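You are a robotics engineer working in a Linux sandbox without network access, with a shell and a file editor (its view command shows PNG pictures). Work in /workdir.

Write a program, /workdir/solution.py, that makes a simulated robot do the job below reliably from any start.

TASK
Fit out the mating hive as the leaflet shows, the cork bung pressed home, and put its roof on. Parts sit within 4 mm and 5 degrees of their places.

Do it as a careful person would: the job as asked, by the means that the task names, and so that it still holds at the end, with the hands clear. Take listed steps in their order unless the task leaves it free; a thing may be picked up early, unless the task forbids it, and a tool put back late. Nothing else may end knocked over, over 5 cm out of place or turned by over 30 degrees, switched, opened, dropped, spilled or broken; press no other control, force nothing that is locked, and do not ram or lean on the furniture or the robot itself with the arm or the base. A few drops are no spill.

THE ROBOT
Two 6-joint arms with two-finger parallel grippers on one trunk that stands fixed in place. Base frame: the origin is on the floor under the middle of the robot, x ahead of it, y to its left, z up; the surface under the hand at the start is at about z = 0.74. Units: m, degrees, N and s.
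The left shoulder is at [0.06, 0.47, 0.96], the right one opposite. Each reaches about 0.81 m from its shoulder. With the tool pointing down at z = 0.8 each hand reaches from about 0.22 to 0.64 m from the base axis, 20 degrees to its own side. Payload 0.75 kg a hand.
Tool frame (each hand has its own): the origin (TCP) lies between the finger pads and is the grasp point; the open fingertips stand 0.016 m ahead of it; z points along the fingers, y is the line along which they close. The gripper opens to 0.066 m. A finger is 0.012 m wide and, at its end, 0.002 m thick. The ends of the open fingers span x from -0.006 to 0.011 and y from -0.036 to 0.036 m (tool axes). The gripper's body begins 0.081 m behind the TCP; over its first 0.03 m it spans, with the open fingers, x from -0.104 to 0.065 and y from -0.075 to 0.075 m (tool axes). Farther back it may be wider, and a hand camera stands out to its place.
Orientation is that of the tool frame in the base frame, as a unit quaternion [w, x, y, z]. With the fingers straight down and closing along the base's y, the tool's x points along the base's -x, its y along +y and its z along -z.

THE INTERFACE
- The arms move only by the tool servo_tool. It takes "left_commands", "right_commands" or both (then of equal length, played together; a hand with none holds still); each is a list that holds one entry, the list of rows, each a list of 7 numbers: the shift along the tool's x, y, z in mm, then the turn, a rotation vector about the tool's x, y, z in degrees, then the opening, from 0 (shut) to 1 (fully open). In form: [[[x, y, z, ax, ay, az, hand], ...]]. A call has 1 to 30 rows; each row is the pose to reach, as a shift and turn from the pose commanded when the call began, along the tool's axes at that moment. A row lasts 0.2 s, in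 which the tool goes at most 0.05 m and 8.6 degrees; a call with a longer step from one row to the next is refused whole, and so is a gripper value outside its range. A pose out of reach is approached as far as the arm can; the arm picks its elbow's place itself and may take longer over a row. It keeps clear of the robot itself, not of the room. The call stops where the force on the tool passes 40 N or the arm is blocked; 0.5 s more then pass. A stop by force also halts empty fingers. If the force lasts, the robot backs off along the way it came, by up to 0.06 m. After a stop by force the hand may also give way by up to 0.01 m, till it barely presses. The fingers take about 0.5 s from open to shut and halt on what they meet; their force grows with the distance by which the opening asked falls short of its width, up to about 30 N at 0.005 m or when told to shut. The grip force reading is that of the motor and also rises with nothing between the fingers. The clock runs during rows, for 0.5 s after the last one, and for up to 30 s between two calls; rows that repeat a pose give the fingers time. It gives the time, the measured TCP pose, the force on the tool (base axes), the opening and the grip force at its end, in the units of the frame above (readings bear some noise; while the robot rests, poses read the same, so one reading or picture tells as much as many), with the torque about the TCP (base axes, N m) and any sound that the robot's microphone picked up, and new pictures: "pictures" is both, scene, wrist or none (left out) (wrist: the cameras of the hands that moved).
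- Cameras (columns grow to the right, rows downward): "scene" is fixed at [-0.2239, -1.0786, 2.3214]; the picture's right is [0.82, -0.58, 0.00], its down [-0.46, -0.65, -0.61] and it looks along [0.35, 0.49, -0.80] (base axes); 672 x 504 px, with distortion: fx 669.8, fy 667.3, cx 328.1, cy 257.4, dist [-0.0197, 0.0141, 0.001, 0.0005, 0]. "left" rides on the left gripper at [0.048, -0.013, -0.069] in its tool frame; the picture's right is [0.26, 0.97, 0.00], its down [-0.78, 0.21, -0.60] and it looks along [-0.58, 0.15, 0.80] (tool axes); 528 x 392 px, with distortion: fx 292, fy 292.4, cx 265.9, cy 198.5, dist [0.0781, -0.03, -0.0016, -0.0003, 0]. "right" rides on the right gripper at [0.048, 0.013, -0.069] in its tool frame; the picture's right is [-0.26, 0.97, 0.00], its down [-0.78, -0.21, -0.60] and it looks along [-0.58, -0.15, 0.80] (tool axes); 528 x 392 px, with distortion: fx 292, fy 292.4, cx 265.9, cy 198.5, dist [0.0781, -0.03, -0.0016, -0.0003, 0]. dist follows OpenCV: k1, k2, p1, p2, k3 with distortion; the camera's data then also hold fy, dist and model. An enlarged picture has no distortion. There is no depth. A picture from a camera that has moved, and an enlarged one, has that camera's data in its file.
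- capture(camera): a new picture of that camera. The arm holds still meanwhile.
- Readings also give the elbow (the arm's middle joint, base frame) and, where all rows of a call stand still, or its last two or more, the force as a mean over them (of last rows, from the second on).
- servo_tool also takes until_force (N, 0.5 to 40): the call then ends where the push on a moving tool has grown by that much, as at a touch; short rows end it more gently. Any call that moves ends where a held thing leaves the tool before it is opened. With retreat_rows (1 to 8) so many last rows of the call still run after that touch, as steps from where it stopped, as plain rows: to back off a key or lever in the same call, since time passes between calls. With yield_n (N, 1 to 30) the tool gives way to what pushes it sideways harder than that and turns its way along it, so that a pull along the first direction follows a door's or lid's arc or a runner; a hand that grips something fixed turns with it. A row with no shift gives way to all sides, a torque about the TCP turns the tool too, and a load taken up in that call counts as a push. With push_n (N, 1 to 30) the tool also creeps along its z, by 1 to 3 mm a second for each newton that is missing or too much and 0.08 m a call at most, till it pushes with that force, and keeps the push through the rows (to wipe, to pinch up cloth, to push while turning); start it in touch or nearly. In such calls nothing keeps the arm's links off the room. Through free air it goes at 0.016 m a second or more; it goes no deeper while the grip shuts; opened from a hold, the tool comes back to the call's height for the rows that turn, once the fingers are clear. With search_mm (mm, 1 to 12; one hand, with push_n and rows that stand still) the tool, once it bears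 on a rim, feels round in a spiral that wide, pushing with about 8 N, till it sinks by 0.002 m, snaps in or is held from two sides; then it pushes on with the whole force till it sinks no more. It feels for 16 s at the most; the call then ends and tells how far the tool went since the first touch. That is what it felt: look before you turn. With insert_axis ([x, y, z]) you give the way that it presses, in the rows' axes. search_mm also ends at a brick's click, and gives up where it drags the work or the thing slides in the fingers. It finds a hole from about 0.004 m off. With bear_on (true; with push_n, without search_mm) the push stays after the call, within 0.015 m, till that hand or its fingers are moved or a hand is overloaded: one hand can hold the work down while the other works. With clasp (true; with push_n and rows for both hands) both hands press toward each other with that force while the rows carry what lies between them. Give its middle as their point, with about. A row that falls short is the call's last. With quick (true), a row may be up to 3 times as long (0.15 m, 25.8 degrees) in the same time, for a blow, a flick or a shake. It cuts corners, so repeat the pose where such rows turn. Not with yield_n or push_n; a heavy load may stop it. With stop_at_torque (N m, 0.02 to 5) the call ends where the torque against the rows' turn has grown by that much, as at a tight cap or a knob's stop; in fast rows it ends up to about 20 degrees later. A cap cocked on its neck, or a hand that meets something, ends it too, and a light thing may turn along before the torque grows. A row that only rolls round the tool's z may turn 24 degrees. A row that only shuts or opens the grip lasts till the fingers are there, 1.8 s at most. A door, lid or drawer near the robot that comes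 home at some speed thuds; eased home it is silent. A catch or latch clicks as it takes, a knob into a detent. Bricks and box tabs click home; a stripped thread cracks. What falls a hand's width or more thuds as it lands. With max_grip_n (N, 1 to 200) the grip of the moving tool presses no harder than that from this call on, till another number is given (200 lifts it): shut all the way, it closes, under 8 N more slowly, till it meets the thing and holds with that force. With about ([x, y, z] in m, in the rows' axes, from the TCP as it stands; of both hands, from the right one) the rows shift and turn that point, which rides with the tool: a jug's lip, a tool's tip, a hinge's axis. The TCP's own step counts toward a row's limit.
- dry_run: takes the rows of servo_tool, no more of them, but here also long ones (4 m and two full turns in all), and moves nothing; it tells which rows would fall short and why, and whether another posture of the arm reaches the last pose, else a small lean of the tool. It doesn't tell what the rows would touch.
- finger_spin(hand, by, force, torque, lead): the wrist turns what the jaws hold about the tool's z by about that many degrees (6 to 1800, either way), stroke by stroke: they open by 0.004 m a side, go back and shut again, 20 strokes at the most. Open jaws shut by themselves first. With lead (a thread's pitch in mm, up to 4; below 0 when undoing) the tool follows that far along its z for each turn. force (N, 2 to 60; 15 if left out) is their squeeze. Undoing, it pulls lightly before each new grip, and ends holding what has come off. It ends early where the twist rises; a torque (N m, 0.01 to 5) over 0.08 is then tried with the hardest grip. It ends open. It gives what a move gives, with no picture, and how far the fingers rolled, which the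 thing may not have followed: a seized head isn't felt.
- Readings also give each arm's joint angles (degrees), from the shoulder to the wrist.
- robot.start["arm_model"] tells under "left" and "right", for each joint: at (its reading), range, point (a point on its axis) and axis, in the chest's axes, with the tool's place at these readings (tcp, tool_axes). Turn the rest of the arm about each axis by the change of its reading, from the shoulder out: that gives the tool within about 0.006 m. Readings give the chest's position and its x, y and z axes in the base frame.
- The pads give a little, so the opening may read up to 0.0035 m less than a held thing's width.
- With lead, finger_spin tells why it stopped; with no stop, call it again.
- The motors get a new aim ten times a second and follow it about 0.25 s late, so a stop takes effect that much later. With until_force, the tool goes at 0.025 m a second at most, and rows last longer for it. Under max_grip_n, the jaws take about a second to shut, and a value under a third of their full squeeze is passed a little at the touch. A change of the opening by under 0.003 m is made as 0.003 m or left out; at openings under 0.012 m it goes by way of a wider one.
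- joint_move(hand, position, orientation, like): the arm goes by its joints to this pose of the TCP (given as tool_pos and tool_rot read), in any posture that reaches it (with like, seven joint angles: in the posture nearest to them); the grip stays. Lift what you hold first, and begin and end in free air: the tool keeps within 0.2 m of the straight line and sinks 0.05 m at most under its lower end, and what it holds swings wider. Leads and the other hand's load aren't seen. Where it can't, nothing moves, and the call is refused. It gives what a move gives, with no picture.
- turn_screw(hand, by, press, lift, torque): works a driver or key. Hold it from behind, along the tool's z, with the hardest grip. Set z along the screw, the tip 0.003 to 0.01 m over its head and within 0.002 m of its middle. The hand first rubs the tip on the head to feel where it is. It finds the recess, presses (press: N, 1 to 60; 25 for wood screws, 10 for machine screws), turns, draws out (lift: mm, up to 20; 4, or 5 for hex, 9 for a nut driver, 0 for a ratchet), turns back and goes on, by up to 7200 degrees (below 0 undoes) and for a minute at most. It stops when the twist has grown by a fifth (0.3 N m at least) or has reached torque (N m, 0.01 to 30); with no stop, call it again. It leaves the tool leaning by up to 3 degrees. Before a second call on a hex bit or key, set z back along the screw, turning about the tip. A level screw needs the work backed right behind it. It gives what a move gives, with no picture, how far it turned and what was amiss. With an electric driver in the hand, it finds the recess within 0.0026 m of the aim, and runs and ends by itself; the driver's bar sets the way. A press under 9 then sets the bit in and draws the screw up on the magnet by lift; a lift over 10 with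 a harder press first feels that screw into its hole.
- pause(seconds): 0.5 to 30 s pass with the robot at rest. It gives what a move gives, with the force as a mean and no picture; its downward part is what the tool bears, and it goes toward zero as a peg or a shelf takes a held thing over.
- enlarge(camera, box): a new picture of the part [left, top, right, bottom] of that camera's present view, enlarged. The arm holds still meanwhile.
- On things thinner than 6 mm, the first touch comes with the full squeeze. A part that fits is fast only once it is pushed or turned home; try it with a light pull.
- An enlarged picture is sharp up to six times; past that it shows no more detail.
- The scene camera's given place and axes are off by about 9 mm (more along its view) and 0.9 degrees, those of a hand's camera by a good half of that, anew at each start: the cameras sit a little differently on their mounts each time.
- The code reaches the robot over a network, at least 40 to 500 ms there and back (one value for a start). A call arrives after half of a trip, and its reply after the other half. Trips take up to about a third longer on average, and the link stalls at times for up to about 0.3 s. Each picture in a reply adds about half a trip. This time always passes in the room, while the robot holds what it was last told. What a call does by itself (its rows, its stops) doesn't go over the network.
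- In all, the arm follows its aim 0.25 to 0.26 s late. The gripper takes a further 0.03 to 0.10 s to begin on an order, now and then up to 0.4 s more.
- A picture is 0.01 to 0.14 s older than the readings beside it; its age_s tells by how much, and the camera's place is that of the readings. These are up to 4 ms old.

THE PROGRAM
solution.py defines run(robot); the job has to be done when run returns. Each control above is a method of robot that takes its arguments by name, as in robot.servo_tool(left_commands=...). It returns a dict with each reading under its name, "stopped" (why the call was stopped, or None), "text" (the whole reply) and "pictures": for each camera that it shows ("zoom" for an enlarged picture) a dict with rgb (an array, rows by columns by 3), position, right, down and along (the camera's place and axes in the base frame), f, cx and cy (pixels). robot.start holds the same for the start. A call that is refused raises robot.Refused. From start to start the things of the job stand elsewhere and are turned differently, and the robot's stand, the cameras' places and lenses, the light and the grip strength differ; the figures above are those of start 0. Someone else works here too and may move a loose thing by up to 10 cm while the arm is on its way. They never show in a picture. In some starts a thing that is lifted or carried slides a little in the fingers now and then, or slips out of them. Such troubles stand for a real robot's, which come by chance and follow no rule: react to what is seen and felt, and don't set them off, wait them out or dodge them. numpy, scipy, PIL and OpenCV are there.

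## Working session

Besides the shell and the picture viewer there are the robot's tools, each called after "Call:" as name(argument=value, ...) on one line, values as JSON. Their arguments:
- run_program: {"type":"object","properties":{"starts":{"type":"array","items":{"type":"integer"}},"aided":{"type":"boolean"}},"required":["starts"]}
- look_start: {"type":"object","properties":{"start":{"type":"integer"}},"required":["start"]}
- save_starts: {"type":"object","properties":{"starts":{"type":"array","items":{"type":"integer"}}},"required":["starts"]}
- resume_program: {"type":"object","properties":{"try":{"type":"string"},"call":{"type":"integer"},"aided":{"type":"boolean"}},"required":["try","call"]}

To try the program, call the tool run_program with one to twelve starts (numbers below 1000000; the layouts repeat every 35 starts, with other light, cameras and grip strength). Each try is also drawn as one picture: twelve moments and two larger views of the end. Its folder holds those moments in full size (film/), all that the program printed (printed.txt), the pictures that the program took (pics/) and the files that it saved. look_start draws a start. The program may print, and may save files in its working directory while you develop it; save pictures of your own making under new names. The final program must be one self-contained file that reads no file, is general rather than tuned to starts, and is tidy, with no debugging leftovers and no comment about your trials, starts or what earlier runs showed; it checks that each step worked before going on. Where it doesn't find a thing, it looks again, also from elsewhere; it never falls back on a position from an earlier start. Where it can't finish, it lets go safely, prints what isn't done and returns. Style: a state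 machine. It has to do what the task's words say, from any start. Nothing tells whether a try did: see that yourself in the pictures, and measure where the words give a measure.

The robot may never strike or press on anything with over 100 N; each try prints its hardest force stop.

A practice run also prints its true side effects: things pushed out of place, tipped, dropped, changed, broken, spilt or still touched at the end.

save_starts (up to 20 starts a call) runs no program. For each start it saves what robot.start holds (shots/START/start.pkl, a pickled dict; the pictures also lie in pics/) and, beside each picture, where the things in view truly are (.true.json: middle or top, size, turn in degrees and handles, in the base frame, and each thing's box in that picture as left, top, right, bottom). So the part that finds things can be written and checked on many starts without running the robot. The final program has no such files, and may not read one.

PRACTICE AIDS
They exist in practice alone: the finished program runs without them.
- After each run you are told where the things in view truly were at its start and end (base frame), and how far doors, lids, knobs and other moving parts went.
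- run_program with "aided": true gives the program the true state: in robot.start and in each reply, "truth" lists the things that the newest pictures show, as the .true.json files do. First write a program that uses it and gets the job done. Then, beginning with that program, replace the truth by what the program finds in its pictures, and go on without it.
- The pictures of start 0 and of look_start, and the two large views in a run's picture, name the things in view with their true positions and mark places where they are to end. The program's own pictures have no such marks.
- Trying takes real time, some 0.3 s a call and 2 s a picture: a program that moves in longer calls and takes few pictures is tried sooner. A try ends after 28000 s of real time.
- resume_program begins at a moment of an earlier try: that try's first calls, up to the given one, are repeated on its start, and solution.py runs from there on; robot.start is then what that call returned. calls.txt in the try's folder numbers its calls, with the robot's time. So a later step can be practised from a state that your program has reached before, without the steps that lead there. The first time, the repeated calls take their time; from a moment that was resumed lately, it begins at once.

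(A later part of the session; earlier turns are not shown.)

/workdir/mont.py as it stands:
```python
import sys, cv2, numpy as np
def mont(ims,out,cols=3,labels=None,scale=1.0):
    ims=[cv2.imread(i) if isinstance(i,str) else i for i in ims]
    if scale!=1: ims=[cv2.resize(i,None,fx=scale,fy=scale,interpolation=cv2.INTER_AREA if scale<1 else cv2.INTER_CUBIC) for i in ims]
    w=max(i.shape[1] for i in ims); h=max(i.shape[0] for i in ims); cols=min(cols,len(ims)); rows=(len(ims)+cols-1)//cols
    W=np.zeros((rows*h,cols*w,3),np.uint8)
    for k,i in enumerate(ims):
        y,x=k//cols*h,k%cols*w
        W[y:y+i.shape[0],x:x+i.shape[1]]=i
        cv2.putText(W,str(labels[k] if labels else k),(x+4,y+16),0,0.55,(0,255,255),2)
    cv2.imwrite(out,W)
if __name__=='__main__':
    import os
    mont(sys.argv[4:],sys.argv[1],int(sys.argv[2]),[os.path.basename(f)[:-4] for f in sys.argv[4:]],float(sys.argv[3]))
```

```bash
cd /workdir && cat src/j_job.py; cat dev/hooks.py
```

```text
# -------------------------------------------------------------------------------------------- job

class Lost(Exception):
    """A thing is not where it was believed to be."""


class Job:
    """The state machine. Each state is a method that returns the next state."""
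    TROUBLES, LEGS = 25, 16         # how many are borne in all, and for one step
    NUDGES = (0, 0), (0, 0), (1, 0), (-1, 0), (0, 1), (0, -1), (0, 0)

    def __init__(self, robot):
        self.cell = Cell(robot)
        self.eyes, self.planner = Eyes(self.cell), Planner(self.cell)
        self.finder, self.stager = Finder(self.cell, self.eyes), Stager(self.cell, self.planner)
        self.thing = self.goals = self.legs = self.site = self.trouble = self.failure = None
        self.haunts, self.troubles, self.attempts, self.pressed = [], 0, 0, False

    def run(self):
        state = self.survey
        while state:
            try:
                state = state()
            except (Lost, Stuck, Stopped, ValueError, self.cell.robot.Refused) as trouble:
                self.trouble, self.troubles = trouble, self.troubles + 1
                state = self.recover if self.troubles < self.TROUBLES + 5 else self.let_go

    # -- deciding

    def survey(self):
        self.finder.survey()
        return self.choose

    def choose(self):
        """Tick off a step that is done and take up the next, or first get the box to where the steps can be done."""
        cell = self.cell
        if self.failure or len(cell.fitted) == len(STEPS):
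            return self.finish
        missing = [thing.name for thing in self.finder.missing() if thing is not cell.block]
        if missing:
            return self.give_up('not found: ' + ', '.join(missing))
        self.thing, site = cell.task()
        if seated(self.thing, site) and (self.pressed or self.thing.name != 'cork'):
            cell.fitted.append(self.thing)
            self.planner.tried.clear()
            self.attempts = 0
            return self.choose
        self.goals, self.haunts = [site], []
        urgent = self.planner.plan(self.thing, self.goals)[0] >= DEAR
        better = self.stager.better_place(urgent)
        if better:
            place, blockers = better
            if not blockers:
                self.thing, self.goals = cell.box, [Site(None, place, ())]
            elif urgent or len(cell.fitted) > 2:
                track = [(cell.box.shape, T) for T in self.stager.track(place)]
                self.thing, self.goals = blockers[0], self.planner.free_spots(blockers[0], track)
        return self.plan

    def plan(self):
        thing = self.thing
        self.legs = (self.stager.drag(self.goals[0].pose) if thing is self.cell.box else self.planner.plan(thing, self.goals))[1]
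        if thing.holder:
            return self.carry if self.legs else self.shelve
        return self.reach if self.legs else self.give_up(f'no way to move the {thing.name}')

    def shelve(self):
        """Put what is in the hand down somewhere; if it can't be set down properly, then just as it is held."""
        thing, planner = self.thing, self.planner
        self.goals = planner.berths(thing) + planner.free_spots(thing)
        self.legs = planner.plan(thing, self.goals)[1]
        if not self.legs:
            self.goals = planner.free_spots(thing, rests=[pose(rotation=thing.pose[:3, :3])])
            self.legs = planner.plan(thing, self.goals)[1]
        if not self.legs:
            self.failure = self.failure or f'no place to put the {thing.name} down'
        return self.carry if self.legs else self.let_go

    # -- taking

    def reach(self):
        thing, (arm, grip, _) = self.thing, self.legs[0]
        bodies = self.cell.room + self.cell.bodies(thing) + (arm.other.bodies() if thing.holder else [])
        cost = self.planner.postures(arm, thing, [grip], thing.whereabouts, bodies, True)[:, 0]
        arm.grip = grip._replace(tool=thing.kind.symmetry[cost.argmin()] @ grip.tool)
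        expected = thing.pose @ arm.grip.tool
        hover = shift(z=HOVER) @ expected
        self.cell.travel(arm, hover, self.cell.widest_opening(arm, hover, grip.width))
        if not self.eyes.look(arm.side, thing, *thing.bases[::-1]) or thing.bases and thing.bases[-1].missed:
            raise Lost(thing)
        distance, angle = apart(expected, thing.pose @ arm.grip.tool)
        return self.grasp if distance < 12 and angle < 8 or thing.holder else self.plan

    def grasp(self):
        thing, arm = self.thing, self.legs[0].arm
        self.planner.shun(arm, self.legs[0].grip.tool)
        self.attempts += 1
        if self.attempts > self.LEGS and not self.failure:
            return self.give_up(f'the {thing.name} does not get to its place')
        opening = self.cell.widest_opening(arm, thing.pose @ arm.grip.tool, arm.grip.width, arm.grip.width + 28)
        arm.glide(shift(z=22) @ thing.pose @ arm.grip.tool, jaws=opening)
        if self.eyes.look(arm.side, thing) is False:
            raise Lost(thing)
        T = thing.pose @ arm.grip.tool
        arm.settle(shift(z=22) @ T, 1.5)
        arm.glide(T, 8)
        arm.settle(T, 0.9, 4)
        arm.set_jaws(0)
        if not arm.has(arm.grip):
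            arm.set_jaws(opening)
            raise Lost(thing)
        return self.drag if thing is self.cell.box else self.lift

    def lift(self):
        thing, arm = self.thing, self.legs[0].arm
        giver, origin, T = thing.holder, thing.whereabouts, arm.tool.pose
        thing.hold(arm, arm.grip)
        arm.held, self.pressed = thing, False
        if giver:
            giver.held = None
            giver.set_jaws(giver.grip.width + 2 * ROOM)
            giver.glide(shift(z=HOVER) @ giver.tool.pose)
        else:
            self.haunts = [origin]
            arm.glide(shift(z=12) @ T, 6, free=False)
            arm.glide(shift(z=max(origin.rise, HOVER)) @ T)
        self.check_hold(arm)
        distance, angle = apart(inv(thing.local) @ PINCH, arm.grip.tool @ PINCH)
        return self.carry if distance < 4 and angle < 5 else self.plan

    def check_hold(self, arm):
        if not arm.has(arm.grip) or self.eyes.look(arm.side, arm.held) is False:
            raise Lost(arm.held)

    def drag(self):
        arm, grip, self.site = self.legs[0]
        self.thing.hold(arm, arm.grip)
        arm.held = self.thing
        arm.glide(self.tool_at(0), 10, free=False)
        self.site = Site(None, settled(self.thing, self.thing.pose), ())
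        return self.release

    # -- bringing

    def tool_at(self, height, nudge=(0, 0)):
        """The tool's pose with the held thing this high over its site. Over its rails, the slide keeps off the wall."""
        aside = -5 * (self.thing.name == 'slide' and self.site.base is self.cell.box and height > self.site.gates[-1] + 5)
        return shift(z=height) @ self.site.pose @ shift(*nudge) @ shift(y=aside) @ inv(self.thing.local)

    def carry(self):
        thing, (arm, grip, site) = self.thing, self.legs[0]
        if site.gates is None:
            self.cell.travel(arm, site.pose @ grip.tool)
            thing.loosen(thing.play(1))
            self.check_hold(arm)
            self.legs.pop(0)
            return self.reach
        bodies = self.cell.room + self.cell.bodies(thing)
        cost = self.planner.postures(arm, thing, [present_grip(thing)], site, bodies, False)[:, 0]
        if np.isinf(cost.min()):
            raise Stuck(f'the {thing.name} cannot be put down as it is held')
        self.site = site._replace(local=site.local @ thing.kind.symmetry[cost.argmin()])
        self.cell.travel(arm, self.tool_at(site.rise + 5))
        thing.loosen(thing.play(1))
        self.haunts = [self.site] + self.haunts[-1:]
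        if site.gates:
            poses = [shift(z=gate + 3) @ self.site.pose for gate in site.gates]
            _, T = self.eyes.vantage(arm.other, thing, poses, arm.bodies(arm.solve(self.tool_at(0))))
            if T is not None:
                self.cell.travel(arm.other, T)
        return self.insert

    def watch(self, arm):
        """Look at the held thing and its site from both hands."""
        bases, seen, missed = self.site.bases[::-1], [], []
        for side in (arm.other.side, arm.side):
            seen.append(self.eyes.look(side, self.thing, *bases))
            missed.append(bases and bases[0].missed)
        if not arm.has(arm.grip) or not any(seen):
            raise Lost(self.thing)
        if all(missed):
            raise Lost(bases[0])

    def align(self, arm, height, nudge):
        for _ in range(4):
            arm.settle(self.tool_at(height, nudge), 1.5, 2)
            self.watch(arm)
            error = arm.miss(self.tool_at(height, nudge))
            arm.settle(self.tool_at(height, nudge))
            if error < 2.5:
                return

    def height(self):
        return height_over(self.thing, self.site)

    def lower(self, arm, height, nudge=(0, 0)):
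        """Go down to this height in stages, unless the thing is held up on the way."""
        start = self.height()
        for stage in np.linspace(start, height, 2 + int(max(start - height, 0) / 32))[1:]:
            arm.glide(self.tool_at(stage, nudge), 6, free=False)
            if self.height() > max(stage, 0) + 5:
                return

    def enter(self, arm, gate, below, nudge):
        """Try to take the thing through a gate and on down to the height below. Its own weight does the last bit."""
        self.align(arm, gate + 3.5, nudge)
        self.lower(arm, max(gate - 7, -1.5), nudge)
        if self.thing.name == 'cork' and self.height() < gate - 0.5:
            any(arm.push(force) for force in (12, 20, 30))
            self.pressed = True
        self.thing.loosen(self.thing.play(1))
        self.watch(arm)
        if self.height() > gate - 2.5:
            return False
        if below < gate - 9:
            self.lower(arm, below)
        return self.height() < (1.8 if self.thing.name == 'cork' else max(below + 5, 10))

    def insert(self):
        arm, gates = self.thing.holder, self.site.gates
        if not gates:
            self.watch(arm)
            arm.glide(self.tool_at(6))
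            arm.settle(self.tool_at(6), 1.5, 3)
            self.lower(arm, -1.5)
        for gate, below in zip(gates, [gate + 6 for gate in gates[1:]] + [-1.5]):
            if not any(self.enter(arm, gate, below, nudge) for nudge in self.NUDGES):
                raise Stuck(f'the {self.thing.name} does not go in')
        return self.release

    def release(self):
        thing, arm = self.thing, self.thing.holder
        arm.set_jaws(arm.grip.width + 2 * SLACK + 1)
        arm.held = None
        thing.rest(self.site, 4 if thing is self.cell.box else 2.5)
        T = arm.tool.pose
        arm.glide(shift(z=15) @ T, 6, free=False)
        arm.glide(shift(z=HOVER) @ T)
        arm.set_jaws(self.cell.widest_opening(arm, arm.tool.pose, arm.grip.width))
        return self.verify

    def verify(self):
        """See where the thing has come to rest."""
        thing, arm, site = self.thing, self.legs[0].arm, self.site
        seen = [self.eyes.look(side, thing, *site.bases[::-1]) for side in (arm.side, arm.other.side)[:1 + bool(site.gates)]]
        if not any(seen) and not self.eyes.inspect(thing):
            raise Lost(thing)
        return self.plan if len(self.legs) > 1 else self.choose

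    # -- troubles

    def recover(self):
        """Draw the hands back from whatever they were doing, and go on from what is known."""
        for arm in self.cell.arms:
            thing = arm.held
            if thing is self.cell.box:
                arm.set_jaws(arm.grip.width + 2 * ROOM)
                arm.held = None
                thing.rest(Site(None, settled(thing, thing.pose), ()), 4)
            elif thing and not arm.has(arm.grip):
                arm.held = None
                thing.forget()
            if arm.tool.pose[2, 3] < BENCH + 200:
                with suppress(Stopped):
                    arm.glide(shift(z=HOVER) @ arm.tool.pose, 8, free=False)
        if self.troubles > self.TROUBLES and not self.failure:
            return self.give_up('too many troubles')
        if not self.thing:
            return self.survey
        for arm, grip, site in (self.legs or [])[:2]:
            self.planner.shun(arm, site.local @ arm.grip.tool if arm.held else grip.tool)
        if isinstance(self.trouble, Lost) or not self.thing.known:
            return self.seek
        return self.plan if self.thing.holder else self.choose

    def seek(self):
        """Find a lost thing: in the hand, where it last stood or was to go, or anywhere on the bench."""
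        thing = self.trouble.args[0] if isinstance(self.trouble, Lost) else self.thing
        near = thing.pose[:3, 3]
        for arm in self.cell.arms:
            arm.base.loosen(spread(2, 0.2))
        if thing.holder:
            thing.loosen(thing.play(6))
            self.eyes.inspect(thing)
            return self.plan
        for site in [thing.site] if thing.site else self.haunts:
            thing.rest(site, 3)
            if self.eyes.inspect(thing) and not (thing.bases and thing.bases[-1].missed):
                return self.plan if self.thing.holder else self.choose
        root = (thing.bases or [thing])[-1]
        (thing if root is not thing and self.eyes.inspect(root) else root).forget()
        self.finder.search(near)
        return self.plan if self.thing.holder and not self.finder.missing() else self.choose

    def give_up(self, reason):
        self.failure = self.failure or reason
        return self.shelve if self.thing and self.thing.holder else self.finish

    def let_go(self):
        """The last resort: lower what is held onto whatever is under it, and open the hand."""
        for arm in self.cell.arms:
            if arm.held:
                ways = shift(z=-np.arange(0, 500, 2.0)) @ arm.tool.pose
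                q = arm.solve(ways)
                free = np.isfinite(strain(q)) & (self.cell.gaps(arm, q, self.cell.obstacles(arm)) > 0)
                with suppress(Stopped, self.cell.robot.Refused):
                    arm.glide(ways[free.argmin()], 8, free=False)
                with suppress(Stopped, self.cell.robot.Refused):
                    arm.set_jaws(arm.grip.width + 2 * ROOM)
                    arm.glide(shift(z=HOVER) @ arm.tool.pose, 8, free=False)
        return self.report

    def finish(self):
        for arm in self.cell.arms:
            self.cell.park(arm)
        return self.report

    def report(self):
        left = [step[0] for step in STEPS[len(self.cell.fitted):]]
        print(f'Not done: {", ".join(left)} ({self.failure}).' if left else 'The hive is fitted out and roofed.')


def height_over(thing, site):
    """How far the corner of a thing that rides highest is over its place at the site."""
    return (apply(thing.pose, thing.shape.corners) - apply(site.pose, thing.shape.corners))[:, 2].max()


def seated(thing, site):
    """Whether a thing sits at the site well within the task's bounds, with no corner riding up on anything."""
    site = min((site._replace(local=site.local @ S) for S in thing.kind.symmetry), key=lambda site: apart(site.pose, thing.pose)[1])
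    distance, angle = apart(site.pose @ shift(*thing.shape.middle), thing.pose @ shift(*thing.shape.middle))
    if len(thing.kind.symmetry) > 2:
        angle = np.degrees(norm(site.pose[:3, 2] - thing.pose[:3, 2]))
    return thing.parent is site.base and distance < 3.3 and angle < 4 and height_over(thing, site) < 3


def run(robot):
    Job(robot).run()
# ======== development hooks (not part of the final program)
import pickle, time, traceback
np.set_printoptions(precision=1, suppress=True, linewidth=200)
LOG, PICS, TRUTH, DEV = [], [], {}, {}
def log(*a):
    LOG.append('%4d %6.1f ' % (DEV.get('calls', 0), DEV.get('time', 0)) + ' '.join(str(x) for x in a))
def deg6(t): return np.r_[t[:3], np.degrees(t[3:])]
class Spy:
    def __init__(self, robot):
        self._r, self.start, self.Refused = robot, robot.start, robot.Refused
        self.note(robot.start)
    def note(self, r):
        if r.get('truth'):
            DEV['truth'] = r['truth']; DEV.setdefault('history', []).append((DEV.get('calls', 0), r['truth']))
            names = {t['name'] for t in r['truth']}
            for n in names: TRUTH[n] = [t for t in r['truth'] if t['name'] == n] + [t for t in TRUTH.get(n, [])[sum(t['name'] == n for t in r['truth']):]]
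        DEV['time'] = r.get('time_s', DEV.get('time', 0)); DEV['reply'] = r
        if 'left_tool_pos' in r: DEV['move'] = r
    def __getattr__(self, name):
        def call(**k):
            DEV['calls'] = DEV.get('calls', 0) + 1
            r = getattr(self._r, name)(**k); self.note(r)
            if r.get('stopped'): log('STOPPED', name, r['stopped'])
            for line in str(r.get('text', '')).splitlines():
                if any(w in line.lower() for w in ('sound', 'heard', 'short', 'slid', 'left the')): log('TEXT', line[:200])
            return r
        return call
def truth_error(thing):
    c = [true_pose(t) for t in DEV.get('truth', []) if NAMES.get(t['name']) == thing.name]
    if not c: return ''
    m = lambda T: apply(T, CENTRE[thing.name])[0]
    T = min(c, key=lambda T: norm(m(T) - m(thing.pose)))
    t = [t for t in DEV['truth'] if NAMES.get(t['name']) == thing.name and np.allclose(true_pose(t), T)][0]
    return 'vs truth %s tilt %s/%.0f' % (m(thing.pose) - m(T), t['tilt'], np.degrees(np.arccos(np.clip(thing.pose[2, 2], -1, 1))))
def overlay(view, items, label):
    if not PICS or PICS[-1]['view'] is not view:
        if PICS: PICS[-1]['view'] = None
        PICS.append(dict(view=view, jpg=cv2.imencode('.jpg', np.ascontiguousarray(view.rgb[..., ::-1]).astype(np.uint8), [1, 93])[1], focal=view.focal, centre=view.centre, dots=[], label=[], call=DEV.get('calls'), fits=[]))
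    PICS[-1]['dots'] += items; PICS[-1]['label'].append(label)
_follow, _match = Eyes.follow, View.match
def match(self, shape, M, covariance, bodies):
    m = _match(self, shape, M, covariance, bodies); DEV.setdefault('scores', []).append('%.2f/%.0f' % (m.score, surprise(M, m.pose, covariance)) if m else '-'); DEV['match'] = m
    return m
def follow(self, name, view, thing):
    cam = self.cameras[name]; before = thing.seen_from(cam)[0]; doubt = thing.doubt(cam); DEV['scores'] = []
    r = _follow(self, name, view, thing); M = thing.seen_from(cam)[0]
    index = view.samples(thing.shape, M, self.screens(name, thing))
    overlay(view, [(view.pixels(apply(M, thing.shape.points[index])).astype(np.float16), r)], '%s %s' % (thing.name, DEV['scores']))
    PICS[-1]['fits'].append(dict(name=thing.name, before=before, after=M, doubt=doubt, camera=name, C=cam.pose, result=r, others=[(t.name, t.pose) for t in self.cell.things if t.known and t is not thing], arms=[(a.q, a.opening, a.tool.pose) for a in self.cell.arms]))
    log('  pic', len(PICS) - 1, name, thing.name, r, *DEV['scores'], 'len %.0f' % thing.shape.lengths[index].sum(), 'moved', deg6(log6(inv(before) @ M)), truth_error(thing))
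    return r
Eyes.follow, View.match = follow, match
def traced(cls, name, text=None):
    f = getattr(cls, name)
    def g(self, *a, **k):
        t = time.process_time(); r = f(self, *a, **k)
        if text: log(text(self, r, *a), '(%.1fs)' % (time.process_time() - t) if time.process_time() - t > 2 else '')
        return r
    g.__name__ = name; setattr(cls, name, g)
def lean(g): return np.degrees(np.arccos(-g.tool[2, 2]))
def show(legs):
    f = lambda l: '%s%d>%s' % (l.arm.side[0].upper(), round(lean(l.grip)), 'air' if l.site.gates is None else l.site.base.name if l.site.base else '(%d,%d)' % tuple(l.site.local[:2, 3]))
    return ' '.join(map(f, legs)) if legs else 'NONE'
traced(Planner, 'plan', lambda s, r, thing, goals: 'PLAN %s %.1f %s' % (thing.name, r[0], show(r[1])))
traced(Arm, 'settle', lambda s, r, T, *a: '    settle %s miss %.1f' % (s.side, s.miss(T)))
traced(Arm, 'swing', lambda s, r, p, *a: '    swing %s off %s' % (s.side, s.q - p[-1]))
traced(Arm, 'set_jaws', lambda s, r, o, *a: '    jaws %s %.0f -> %.1f force %s' % (s.side, o, s.opening, DEV['move'][s.side + '_finger_force']))
traced(Eyes, 'calibrate', lambda s, r, arm: 'calibrate %s %s %s %s' % (arm.side, arm.calibrated, DEV['scores'][-3:], deg6(log6(inv(arm.mount) @ arm.camera.local))))
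traced(Job, 'lower', lambda s, r, arm, h, *a: '  lower %.1f height %.1f at %s' % (h, s.height(), deg6(log6(inv(s.site.pose) @ s.thing.pose))))
traced(Job, 'enter', lambda s, r, arm, g, *a: '  gate %.1f %s height %.1f at %s' % (g, r, s.height(), deg6(log6(inv(s.site.pose) @ s.thing.pose))))
traced(Job, 'check_hold', lambda s, r, arm: '  in hand %s' % deg6(log6(inv(PINCH) @ arm.held.local @ arm.grip.tool @ PINCH)))
traced(Stager, 'better_place', lambda s, r, u: 'STAGE %s' % ((r[0][:2, 3], [t.name for t in r[1]]) if r else None,))
traced(Arm, 'push', lambda s, r, f: '  push %s at %s force %s' % (f, deg6(log6(inv(DEV['job'].site.pose) @ DEV['job'].thing.pose)), DEV['move'][s.side + '_wrist_force']) )
def true_off(thing, site):
    if not site.base: return ''
    root = site.bases[-1]; rel = inv(root.pose) @ site.pose
    R = [true_pose(t) for t in TRUTH.get({v: k for k, v in NAMES.items()}[root.name], [])]
    c = [t for t in DEV.get('truth', []) if NAMES.get(t['name']) == thing.name]
    if not R or not c: return ''
    R = min((R[0] @ h for h in HALF_TURN), key=lambda R: apart(R, root.pose)[1]); want = apply(R @ rel, CENTRE[thing.name])[0]
    t = min(c, key=lambda t: norm(np.array(t['centre']) * 1000 - want)); W = R @ rel
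    return 'TRUE %s tilt %s yaw %.0f' % ((np.array(t['centre']) * 1000 - want) @ R[:3, :3], t['tilt'], (t['yaw'] - np.degrees(np.arctan2(W[1, 0], W[0, 0])) + 90) % 180 - 90)
traced(Job, 'verify', lambda s, r: 'RELEASED %s off %s %s' % (s.thing.name, deg6(log6(inv(s.site.pose) @ s.thing.pose)), true_off(s.thing, s.site)))
Thing.__repr__ = lambda s: s.name
_try_at, _spot = Finder.try_at, Finder.spot
def try_at(self, name, view, shape, T, size):
    r = _try_at(self, name, view, shape, T, size)
    if r[1] and (size < 2 or r[1].score > 0.45):
        ok = r[1].score > self.SURE.get(DEV['sought'].name, 0.5)
        overlay(view, [(view.pixels(apply(r[1].pose, shape.points[view.samples(shape, r[1].pose, self.eyes.screens(name))])).astype(np.float16), ok)], '%s %.2f' % (DEV['sought'].name[:5], r[1].score))
        if size < 2: log('  pic', len(PICS) - 1, name, 'try', DEV['sought'].name, '%.2f %.2f' % (r[0], r[1].score), apply(self.eyes.cameras[name].pose @ r[1].pose, shape.middle)[0])
    return r
def spot(self, name, chart, thing, lenience):
    DEV['sought'] = thing; r = _spot(self, name, chart, thing, lenience)
    if r: log('FOUND', thing.name, thing.pose[:3, 3], truth_error(thing))
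    return r
Finder.try_at, Finder.spot = try_at, spot
traced(Finder, 'look_down', lambda s, r, *a: 'look_down %s missing %s' % (np.array(a), s.missing()))
def stated(name):
    f = getattr(Job, name)
    def g(self, *a):
        log('==', name, self.thing.name if self.thing else '', *a, repr(self.trouble)[:150] if name == 'recover' else ''); return f(self, *a)
    setattr(Job, name, g)
for _n in ('reach', 'grasp', 'drag', 'carry', 'insert', 'shelve', 'release', 'recover', 'seek', 'give_up', 'finish', 'let_go'): stated(_n)
def run(robot):
    job = None
    try:
        job = Job(Spy(robot)); DEV['job'] = job
        DEV.get('main', Job.run)(job)
    except BaseException:
        log(traceback.format_exc()); print(traceback.format_exc()[-300:])
    finally:
        for p in PICS: p['view'] = None
        open('log.txt', 'w').write('\n'.join(LOG)); pickle.dump(dict(pics=PICS, data=DEV.get('data'), history=DEV.get('history')), open('log.pkl', 'wb'))
        print('fitted', len(job.cell.fitted) if job else None, 'troubles', job.troubles if job else None, 'calls', DEV.get('calls'), 'cpu %.0f' % time.process_time())
```

```bash
cd /workdir && cat sm.py lg.sh ll.sh pics.py; ./sm.py 017 122 120 121 109 2>&1 | cut -c1-400
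```

```text
#!/usr/bin/env python3
"""sm.py 015 [starts] : compact summary of each start's log"""
import sys,glob,re,numpy as np
for d in sorted(glob.glob('/workdir/runs/%s_start*'%sys.argv[1]),key=lambda d:int(d.split('start')[-1])):
    n=d.split('start')[-1]
    if len(sys.argv)>2 and n not in sys.argv[2:]: continue
    out=[];fails=0
    for l in open(d+'/log.txt'):
        c=l[:4].strip()
        if ' gate ' in l and 'False' in l: fails+=1
        m=re.search(r'RELEASED (\S+).*? off \[(.*?)\](?: TRUE \[(.*?)\] tilt (\S+) yaw (\S+))?',l)
        if m:
            o=np.array(m[2].split(),float); s=m[1][:4]+('*%d'%fails if fails else ''); fails=0
            t=np.array(m[3].split(),float) if m[3] else None
            if np.linalg.norm(o[:3])>2.5 or np.linalg.norm(o[3:])>2.5 or t is not None and np.linalg.norm(t)>2.5: s+='@%s(%.1f,%.0fd|%s)'%(c,np.linalg.norm(o[:3]),np.linalg.norm(o[3:]),'%.1f'%np.linalg.norm(t) if t is not None else '')
            out.append(s)
        m=re.search(r'== (recover|give_up|shelve) (.*)',l)
        if m: out.append('<%s %s%s>'%(c,m[1][0].upper()+' '+m[2][:60].strip(),'*%d'%fails if fails else '')); fails=0
        if 'Traceback' in l: out.append('CRASH')
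        if 'STOPPED' in l or 'TEXT' in l and 'snap' not in l: out.append('[%s %s]'%(c,l[12:70].strip()))
    res=[]
    for o in out:
        k=re.sub(r'\d+','',o)
        if res and res[-1][0]==k and (o[0]=='<' or res[-1][2]>2): res[-1][2]+=1
        elif res and res[-1][0]==k: res[-1][1]+=' '+o; res[-1][2]+=1
        else: res.append([k,o,1])
    print(n+':',' '.join(r[1]+(' x%d'%r[2] if r[2]>3 or r[2]>1 and r[1][0]=='<' else '') for r in res))
#!/bin/bash
# lg.sh RUN [from to] : key events
grep -v "^ *[0-9]* *[0-9.]*   \(  settle\|  swing\|  jaws\|pic\)" runs/$1/log.txt | grep -v "STAGE None\|== reach\|== grasp\|== carry\|== release" | awk -v a=${2:-0} -v b=${3:-99999} '$1>=a && $1<=b' | uniq | cut -c1-${W:-170}
#!/bin/bash
awk -v a=$2 -v b=$3 '$1>=a && $1<=b' runs/$1/log.txt | cut -c1-${W:-170}
"""pics.py RUN first last|list [cols scale] : overlays of logged looks -> pics/a.png"""
import sys,pickle,glob,cv2,numpy as np
from mont import mont
d=glob.glob('/workdir/runs/%s*'%sys.argv[1]); d=[x for x in d if x.endswith(sys.argv[1])] or d
P=pickle.load(open(d[0]+'/log.pkl','rb'))['pics']
ks=[k for a in sys.argv[2].split(',') for k in (range(int(a.split('-')[0]),int(a.split('-')[1])+1) if '-' in a else [int(a)]) if k<len(P)]
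cols=int(sys.argv[3]) if len(sys.argv)>3 else 4; sc=float(sys.argv[4]) if len(sys.argv)>4 else .9
ims=[]
for k in ks:
    im=cv2.imdecode(P[k]['jpg'],1); f=sc*528/im.shape[1]; im=cv2.resize(im,None,fx=f,fy=f,interpolation=cv2.INTER_AREA if f<1 else cv2.INTER_CUBIC)
    for n,(uv,r) in enumerate(P[k]['dots'] if len(sys.argv)<6 else []):
        for u,v in (uv.astype(float)+.5)*f-.5: cv2.circle(im,(int(u*16),int(v*16)),10,[(0,255,0),(255,255,0),(255,0,255)][n%3] if r else (0,0,255),-1,cv2.LINE_AA,4)
    ims.append(im)
mont(ims,'/workdir/pics/a.png',cols,['%d %s'%(k,' '.join(P[k]['label']).replace("'",'')[:48]) for k in ks])
109: <54 G feeder no way to move the feeder>
120: <46 R feeder Lost(box)> <71 G feeder not found: box> <71 S feeder> feed
121: feed*1 floa@127(2.1,0d|2.8) floa <164 R cork Lost(cork)> x2 box excl fram fram*1 fram@446(1.4,4d|1.0) [466 TEXT heard: thud] <472 R slide Lost(slide)> <514 G slide not found: slide>
122: <49 G not found: stand>
```

```bash
cd /workdir && cat runs/017_start122/log.txt | cut -c1-220 | head -90
```

```text
   2    7.1     swing right off [ 0.4 -0.  -0.  -0.9 -0.1  0.5] 
   3    7.1 calibrate right True ['0.86/4', '0.86/3', '0.86/4'] [ 2.4  2.   0.7 -0.3 -0.1  0.3] 
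   5    7.1   pic 1 right try cork 0.39 0.35 [ 338.2 -461.3  750.2]
   5    7.1 look_down [ 520 -620  440    0    0] missing [box, roof, stand, crown board, block, feeder, slide, cage, float, float, cork] (7.2s)
   6   20.5     swing left off [-0.   0.2  0.2  0.2 -0.1 -0. ] 
   7   20.5 calibrate left True ['0.77/5', '0.77/2', '0.77/1'] [-2.6  1.1 -5.5 -0.2  0.  -0. ] 
   9   20.5   pic 3 left try roof 0.63 0.61 [392.  238.5 764.6]
   9   20.5 FOUND roof [375.6 228.2 740. ] vs truth [-206.5  543.3   -0. ] tilt 0/0
  10   20.5   pic 5 left try crown board 0.85 0.73 [535.5 480.9 749.9]
  10   20.5 FOUND crown board [532.8 485.9 740.1] vs truth [-9.2 -8.  -0. ] tilt 0/1
  11   20.5   pic 7 left try cork 0.59 0.54 [531.  125.7 751.6]
  11   20.5 FOUND cork [531.3 125.6 740. ] vs truth [ -3.7 -15.4  -0.2] tilt 0/0
  11   20.5 look_down [520 400 440   0   0] missing [box, stand, block, feeder, slide, cage, float, float] (7.9s)
  12   32.6     swing left off [-0.3  0.2 -0.1  0.7  0.2 -0.7] 
  13   32.6   pic 8 left crown board True 0.60/4 0.59/2 len 683 moved [ 6.5 -2.2 -0.8 -0.1 -0.2 -0.1] vs truth [-6.1 -7.8 -0. ] tilt 0/1
  13   32.6   pic 8 left roof False 0.15/9 0.24/6 len 1075 moved [0. 0. 0. 0. 0. 0.] vs truth [-210.1  550.8   -0.1] tilt 0/1
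  14   32.6   pic 9 left try box 0.79 0.68 [533.8 -65.4 814.2]
  14   32.6 FOUND box [531.2 -79.7 740.1] vs truth [-7.7 -4.7  0.2] tilt 0/1
  14   32.6 look_down [520 130 440   0   0] missing [stand, block, feeder, slide, cage, float, float] (8.5s)
  15   44.6     swing right off [ 0.2  0.2 -0.1 -0.2 -0.1  0.2] 
  16   44.6   pic 10 right box False 0.39/18 0.40/20 len 2029 moved [0. 0. 0. 0. 0. 0.] vs truth [-7.7 -4.7  0.2] tilt 0/1
  17   44.6   pic 11 right try slide 0.78 0.73 [ 355.2 -353.5  755.7]
  17   44.6 FOUND slide [ 353.7 -401.2  749.6] vs truth [ 56.5  33.6 -16.5] tilt 52/76
  18   44.6   pic 13 right try cage 0.79 0.69 [ 454.3 -485.9  768.1]
  18   44.6 FOUND cage [ 465.7 -500.7  740. ] vs truth [ 0.7 18.3  0.5] tilt 0/0
  19   44.6   pic 15 right try float 0.67 0.62 [ 312.6 -472.9  752.9]
  19   44.6 FOUND float [ 308.1 -473.8  740. ] vs truth [-1.  23.2 -0. ] tilt 0/0
  19   44.6 look_down [ 520 -370  440    0    0] missing [stand, block, feeder, float] (5.7s)
  20   54.3     swing right off [-0.1  0.1 -0.2  0.1  0.4  0.2] 
  21   54.3   pic 16 right box True 0.47/4 0.60/35 len 4904 moved [  1.8 -16.6   0.8  -2.5  -1.8  -0.3] vs truth [-4.6 -3.1  0.3] tilt 0/1
  22   54.3   pic 17 right try feeder 0.43 0.36 [ 307.3 -198.9  761.2]
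  23   54.3   pic 19 right try float 0.75 0.71 [ 353.6 -290.3  759.2]
  23   54.3 FOUND float [ 355.1 -291.1  740. ] vs truth [-5.8 -2.1  0. ] tilt 0/0
  23   54.3 look_down [ 520 -120  440    0    0] missing [stand, block, feeder] (3.3s)
  24   62.8     swing right off [-0.1  0.1 -0.1  0.2 -0.1 -0.3] 
  25   62.8 look_down [ 400. -620.  340.   25.    0.] missing [stand, block, feeder] (3.5s)
  27   77.8     swing left off [ 0.3  0.3 -0.2 -0.6 -0.4  0.9] 
  28   77.8   pic 20 left crown board True 0.70/9 0.70/3 len 982 moved [ 1.8 -9.8 -2.  -0.7 -0.3  0.9] vs truth [-3.3 -2.9  0. ] tilt 0/1
  28   77.8   pic 20 left roof False 0.10/4 0.14/1 len 926 moved [0. 0. 0. 0. 0. 0.] vs truth [-205.1  554.3   -0.3] tilt 0/1
  28   77.8 look_down [400. 400. 340.  25.   0.] missing [stand, block, feeder] 
  29   82.5     swing left off [ 0.1  0.2 -0.2 -0.2  0.5 -0.1] 
  30   82.5   pic 21 left roof False 0.16/5 0.16/1 len 616 moved [0. 0. 0. 0. 0. 0.] vs truth [-205.1  554.3   -0.3] tilt 0/1
  30   82.5 look_down [400. 130. 340.  25.   0.] missing [stand, block, feeder] 
  31   87.1     swing right off [ 0.1 -0.2  0.1  0.1 -0.1 -0.1] 
  33   87.1   pic 23 right try feeder 0.70 0.59 [ 329.  -153.1  770.4]
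  33   87.1 FOUND feeder [ 332.4 -159.5  740. ] vs truth [ 6.5 -0.6  0. ] tilt 0/0
  33   87.1 look_down [ 400. -370.  340.   25.    0.] missing [stand, block] 
  34   92.5     swing right off [-0.1 -0.1  0.  -0.   0.1 -0.1] 
  35   92.5   pic 24 right box True 0.62/9 0.62/3 len 2306 moved [-3.6  5.3 -1.6  0.  -0.  -0.6] vs truth [-0.1 -3.6  0.2] tilt 0/0
  35   92.5   pic 24 right feeder True 0.70/7 0.69/3 len 1198 moved [-2.3 -2.9  0.5 -0.1 -0.   0.1] vs truth [ 2.6 -2.3  0.1] tilt 0/0
  35   92.5 look_down [ 400. -120.  340.   25.    0.] missing [stand, block] 
  37  103.6     swing right off [ 0.   0.2 -0.1  0.2  0.2  0.4] 
  38  103.6 look_down [ 620.  -620.   380.   -25.     0.1] missing [stand, block] 
  41  117.1     swing left off [-0.   0.1 -0.  -0.3 -0.1  0.7] 
  42  117.1   pic 25 left crown board True 0.66/10 0.66/2 len 1229 moved [-1.3 -4.2 -0.2 -0.1  0.1  0.1] vs truth [-3.8  0.5  0. ] tilt 0/1
  42  117.1   pic 25 left roof False 0.21/1 0.29/2 len 574 moved [0. 0. 0. 0. 0. 0.] vs truth [-203.4  556.2   -0.3] tilt 0/1
  42  117.1 look_down [620.  400.  380.  -25.    0.1] missing [stand, block] 
  43  121.7     swing left off [ 0.   0.1 -0.5  0.2  0.1 -0.4] 
  44  121.7   pic 26 left box True 0.62/16 0.61/10 len 2744 moved [ 4.4  0.5  1.6  0.8 -0.2  0.2] vs truth [ 0.6 -0.1 -0. ] tilt 0/0
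  44  121.7   pic 26 left roof True 0.41/3 0.53/4 len 434 moved [-5.6 -7.7 -0.   0.1  0.  -1.2] vs truth [-195.5  549.7   -0.4] tilt 0/1
  44  121.7 look_down [620.  130.  380.  -25.    0.1] missing [stand, block] 
  45  126.5     swing right off [ 0.1 -0.4  0.5 -0.3 -0.2  0.2] 
  46  126.5 look_down [ 620.  -370.   380.   -25.     0.1] missing [stand, block] 
  48  138.7     swing right off [-0.  -0.   0.1  0.1  0.2 -0.5] 
  49  138.7   pic 27 right box True 0.65/8 0.65/4 len 4329 moved [ 0.3 -0.3  0.9 -0.4 -0.1 -0.1] vs truth [-0.5 -0.3 -0. ] tilt 0/0
  49  138.7   pic 27 right feeder True 0.55/0 0.52/2 len 259 moved [-0.1 -0.1  0.1 -0.   0.1  0. ] vs truth [-0.2 -1.4  0.1] tilt 0/0
  49  138.7 look_down [ 620.  -120.   380.   -25.     0.1] missing [stand, block] (2.6s)
  49  138.7 == give_up  not found: stand 
  49  138.7 == finish  
  50  146.4     swing left off [-0.4  0.1 -0.1  0.1  0.1 -0.6] 
  51  151.9     swing right off [-0.7 -0.1  0.1  0.2  0.3 -0.2] 
```

```bash
cd /workdir && python3 pics.py 017_start122 2,3,8,21,26,7 3 0.9
```

```text
(no output)
```

View /workdir/pics/a.png

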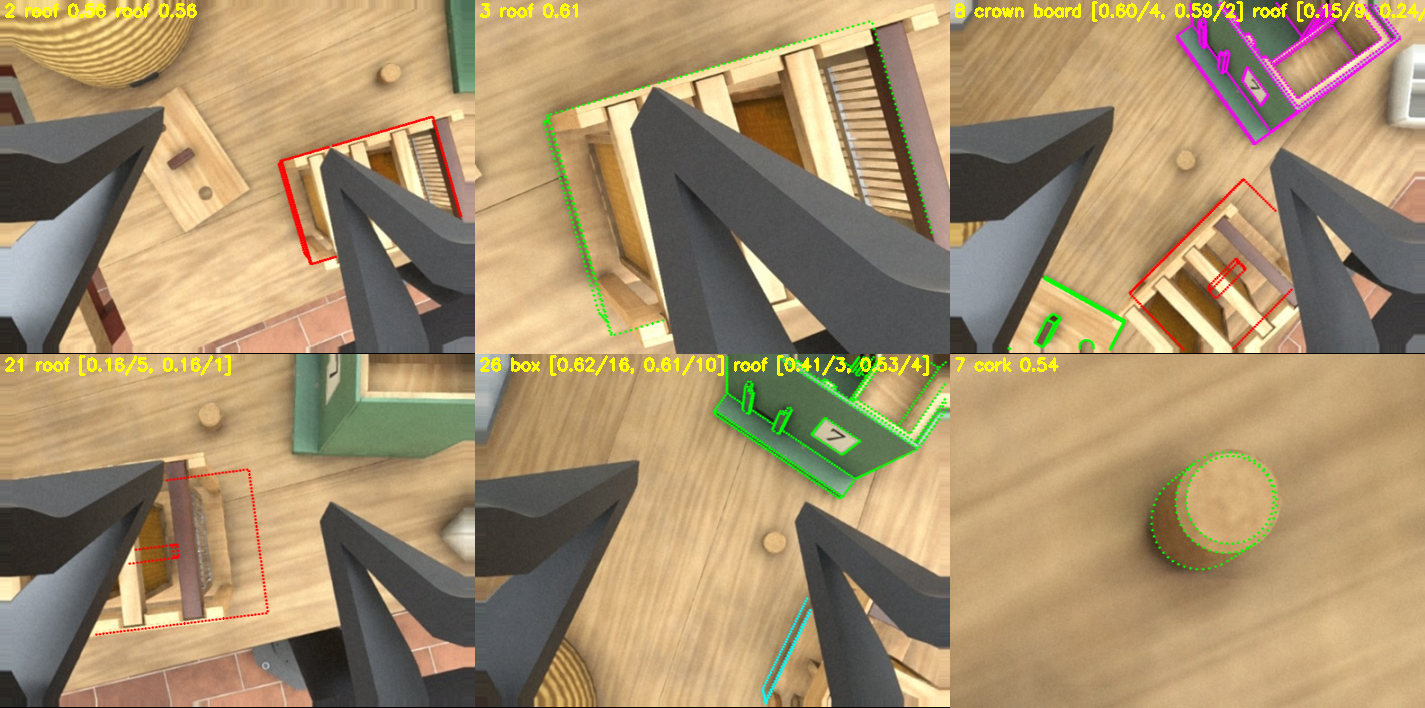

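```bash
cd /workdir && W=200 ./ll.sh 017_start120 0 75 | grep -v "swing\|settle" | cut -c1-190 | sed -n '18,90p'
```

```text
  16   49.8   pic 10 right box True 0.62/16 0.62/13 len 2820 moved [ -5.8 -22.2   3.9  -1.4  -0.4  -1.6] vs truth [1.3 0.6 0.3] tilt 0/0
  16   49.8   pic 10 right roof True 0.80/5 0.80/2 len 1241 moved [-1.9 -0.6 -0.9  0.   0.1 -0.2] vs truth [ 3.3 -1.6 -0.1] tilt 0/0
  17   49.8   pic 11 right try block 0.81 0.77 [ 407.5 -457.   760.8]
  17   49.8 FOUND block [ 408.1 -456.7  740.2] vs truth [ 3.  -1.7  0.7] tilt 0/0
  18   49.8   pic 13 right try slide 0.99 0.82 [ 321.2 -417.9  744.6]
  18   49.8 FOUND slide [ 323.6 -374.1  743.2] vs truth [ 2.4 -2.   0.6] tilt 71/71
  19   49.8   pic 15 right try float 0.71 0.66 [ 334.8 -342.3  759.1]
  19   49.8 FOUND float [ 334.6 -342.2  740. ] vs truth [ 2.5 -1.2  0. ] tilt 0/0
  20   49.8   pic 17 right try float 0.71 0.66 [ 415.1 -365.8  760.2]
  20   49.8 FOUND float [ 414.9 -365.7  740.1] vs truth [ 2.9 -0.7  0.1] tilt 0/0
  20   49.8 look_down [ 520 -370  440    0    0] missing [feeder, cage] (6.3s)
  22   60.0   pic 18 right box True 0.63/5 0.63/2 len 5697 moved [-1.7  0.4  1.6 -0.1  0.  -0. ] vs truth [3.8 1.1 0.4] tilt 0/0
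  22   60.0   pic 18 right roof True 0.72/7 0.71/3 len 1254 moved [ 1.1  0.1 -1.5  0.1 -0.3 -0. ] vs truth [ 5.2 -0.9 -0.4] tilt 0/0
  23   60.0   pic 19 right try feeder 0.81 0.70 [ 409.4 -261.4  761.3]
  23   60.0 FOUND feeder [ 409.3 -261.5  740. ] vs truth [ 4.2 -1.4 -0. ] tilt 0/0
  24   60.0   pic 21 right try cage 0.88 0.76 [ 327.9 -195.7  775.4]
  24   60.0 FOUND cage [ 327.4 -195.8  740. ] vs truth [ 3.5 -1.7  0.5] tilt 0/0
  24   60.0 look_down [ 520 -120  440    0    0] missing [] (3.1s)
  26   65.8   pic 22 left box True 0.66/2 0.66/2 len 2328 moved [-0.2 -0.2 -0.4  0.   0.   0. ] vs truth [3.6 0.3 0.5] tilt 0/0
  26   65.8   pic 22 left crown board True 0.67/0 0.67/0 len 1137 moved [ 0.2  0.2  0.   0.   0.  -0. ] vs truth [ 2.5  0.9 -0.2] tilt 0/0
  27   65.8   pic 23 left try stand 0.88 0.71 [564.5 205.6 803. ]
  27   65.8 FOUND stand [564.5 205.5 740.1] vs truth [2.3 0.6 0.4] tilt 0/0
  27   65.8 look_down [565.1 205.8 440.    0.    0. ] missing [] (4.4s)
  28   65.8 PLAN feeder 2.0 R35>box 
  28   65.8 STAGE (array([380., -60.]), ['cork']) (12.2s)
  28   65.8 PLAN feeder 2.0 R35>box 
  28   65.8 == reach feeder 
  31   91.3   pic 24 right feeder True 0.65/2 0.65/2 len 983 moved [ 1.5 -1.3  1.5  0.2 -0.6 -0. ] vs truth [ 4.5 -1.3 -0. ] tilt 0/0
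  31   91.3 == grasp feeder 
  33   93.6   pic 25 right feeder True 0.65/1 0.65/0 len 1042 moved [-0.1 -0.1  0.2 -0.  -0.  -0. ] vs truth [ 4.6 -1.3 -0. ] tilt 0/0
  38  101.2     jaws right 0 -> 3.1 force 30.1 
  41  104.8   pic 26 right feeder True 0.63/1 0.55/0 len 793 moved [-0.2 -0.1 -1.  -0.1  0.3  0. ] vs truth [ 4.  -0.4  1.2] tilt 0/0
  41  104.8   in hand [ 0.6 -0.   0.8  0.1  0.3 -0. ] 
  41  104.8 == carry feeder 
  43  116.8 == insert feeder 
  45  118.3   pic 27 left box False 0.19/11 0.08/10 len 1244 moved [0. 0. 0. 0. 0. 0.] vs truth [-76.2   5.5   0.4] tilt 0/0
  45  118.3   pic 27 left feeder True 0.71/1 0.71/0 len 842 moved [ 0.4 -0.7  0.1  0.6  0.1 -0.2] vs truth [ 3.   0.5 -0.3] tilt 0/0
  46  118.3   pic 28 right box None len 119 moved [0. 0. 0. 0. 0. 0.] vs truth [-76.    5.3   0.4] tilt 0/0
  46  118.3   pic 28 right feeder True 0.63/2 0.62/0 len 791 moved [ 0.1 -0.1 -0.3 -0.1  0.   0.1] vs truth [ 3.  -0.2  0.3] tilt 0/0
  46  118.3 == recover feeder Lost(box)
  47  122.7 == seek feeder 
  49  125.0   pic 29 left box False 0.16/3 0.16/3 len 3470 moved [0. 0. 0. 0. 0. 0.] vs truth [-78.9   7.8   0.3] tilt 0/0
  51  132.2   pic 30 left roof True 0.70/0 0.70/0 len 397 moved [-0.5  0.8  0.9 -0.   0.  -0.1] vs truth [ 5.5 -1.2 -0.5] tilt 0/0
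  51  132.2 look_down [535.5 -82.7 440.    0.    0. ] missing [box] (2.6s)
  53  139.3   pic 31 left stand True 0.60/1 0.61/0 len 1999 moved [-0.6  1.2 -0.4  0.1 -0.   0.1] vs truth [2.9 0.6 0.4] tilt 0/0
  53  139.3   pic 31 left crown board True 0.67/1 0.67/0 len 952 moved [-0.4  0.1 -0.2 -0.   0.1  0. ] vs truth [ 2.7  0.9 -0.2] tilt 0/0
  53  139.3 look_down [520 400 440   0   0] missing [box] (4.0s)
  55  146.4   pic 32 left stand True 0.62/1 0.63/1 len 2190 moved [-0.1 -0.1 -0.1 -0.   0.1  0. ] vs truth [2.9 0.7 0.4] tilt 0/0
  55  146.4   pic 32 left crown board True 0.64/1 0.64/0 len 1004 moved [-0.3 -0.3 -0.4 -0.   0.   0.1] vs truth [ 2.5  0.9 -0.2] tilt 0/0
  55  146.4 look_down [520 130 440   0   0] missing [box] 
  57  151.6   pic 33 left block True 0.61/2 0.61/0 len 776 moved [-1.   0.1 -1.7  0.   0.1  0.1] 
  57  151.6   pic 33 left roof True 0.68/3 0.68/0 len 931 moved [-0.8  0.4 -0.4 -0.1 -0.  -0. ] vs truth [ 5.3 -0.9 -0.4] tilt 0/0
  57  151.6 look_down [ 520 -120  440    0    0] missing [box] 
  60  164.6   pic 34 left crown board True 0.71/2 0.71/1 len 1152 moved [-1.5  3.2 -0.9  0.2  0.3  0.3] vs truth [ 2.1  1.1 -0.3] tilt 0/0
  60  164.6 look_down [400. 400. 340.  25.   0.] missing [box] 
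  62  168.7   pic 35 left stand True 0.64/1 0.64/1 len 1506 moved [-0.1  0.3  0.7  0.1  0.1  0.1] vs truth [2.6 1.1 0.5] tilt 0/0
  62  168.7 look_down [400. 130. 340.  25.   0.] missing [box] 
  65  180.5   pic 36 left block True 0.63/1 0.63/1 len 1431 moved [ 0.1 -0.1  0.7 -0.  -0.1  0.1] vs truth [ 5.  -1.6  0.6] tilt 0/0
  65  180.5   pic 36 left roof True 0.74/5 0.74/2 len 1128 moved [-0.6  0.4 -1.1 -0.  -0.1  0.1] vs truth [ 5.2 -0.8 -0.5] tilt 0/0
  65  180.5 look_down [ 400. -370.  340.   25.    0.] missing [box] (3.5s)
  67  187.8 look_down [ 400. -120.  340.   25.    0.] missing [box] 
  69  193.4   pic 37 left stand True 0.57/1 0.57/1 len 1719 moved [ 0.3 -0.1  0.4 -0.  -0.1 -0. ] vs truth [2.5 1.2 0.5] tilt 0/0
  69  193.4   pic 37 left crown board True 0.69/0 0.69/0 len 993 moved [-0.   0.1  0.2  0.  -0.  -0. ] vs truth [ 2.   1.3 -0.3] tilt 0/0
  69  193.4 look_down [620.  400.  380.  -25.    0.1] missing [box] (2.0s)
  71  198.5   pic 38 left stand True 0.64/2 0.64/1 len 2006 moved [-0.1 -0.1  0.6 -0.   0.1  0. ] vs truth [2.6 1.2 0.6] tilt 0/0
  71  198.5 look_down [620.  130.  380.  -25.    0.1] missing [box] (2.5s)
  71  198.5 == give_up feeder not found: box 
  71  198.5 == shelve feeder 
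  71  198.5 PLAN feeder 0.0 R35>(390,-660) 
  71  198.5 == carry feeder 
  73  210.2 == insert feeder 
  74  210.2   pic 39 right feeder True 0.63/1 0.63/0 len 791 moved [-0.1 -0.  -0.3 -0.   0.1  0.2] vs truth [ 5.5 -2.3  2.4] tilt 0/1
```

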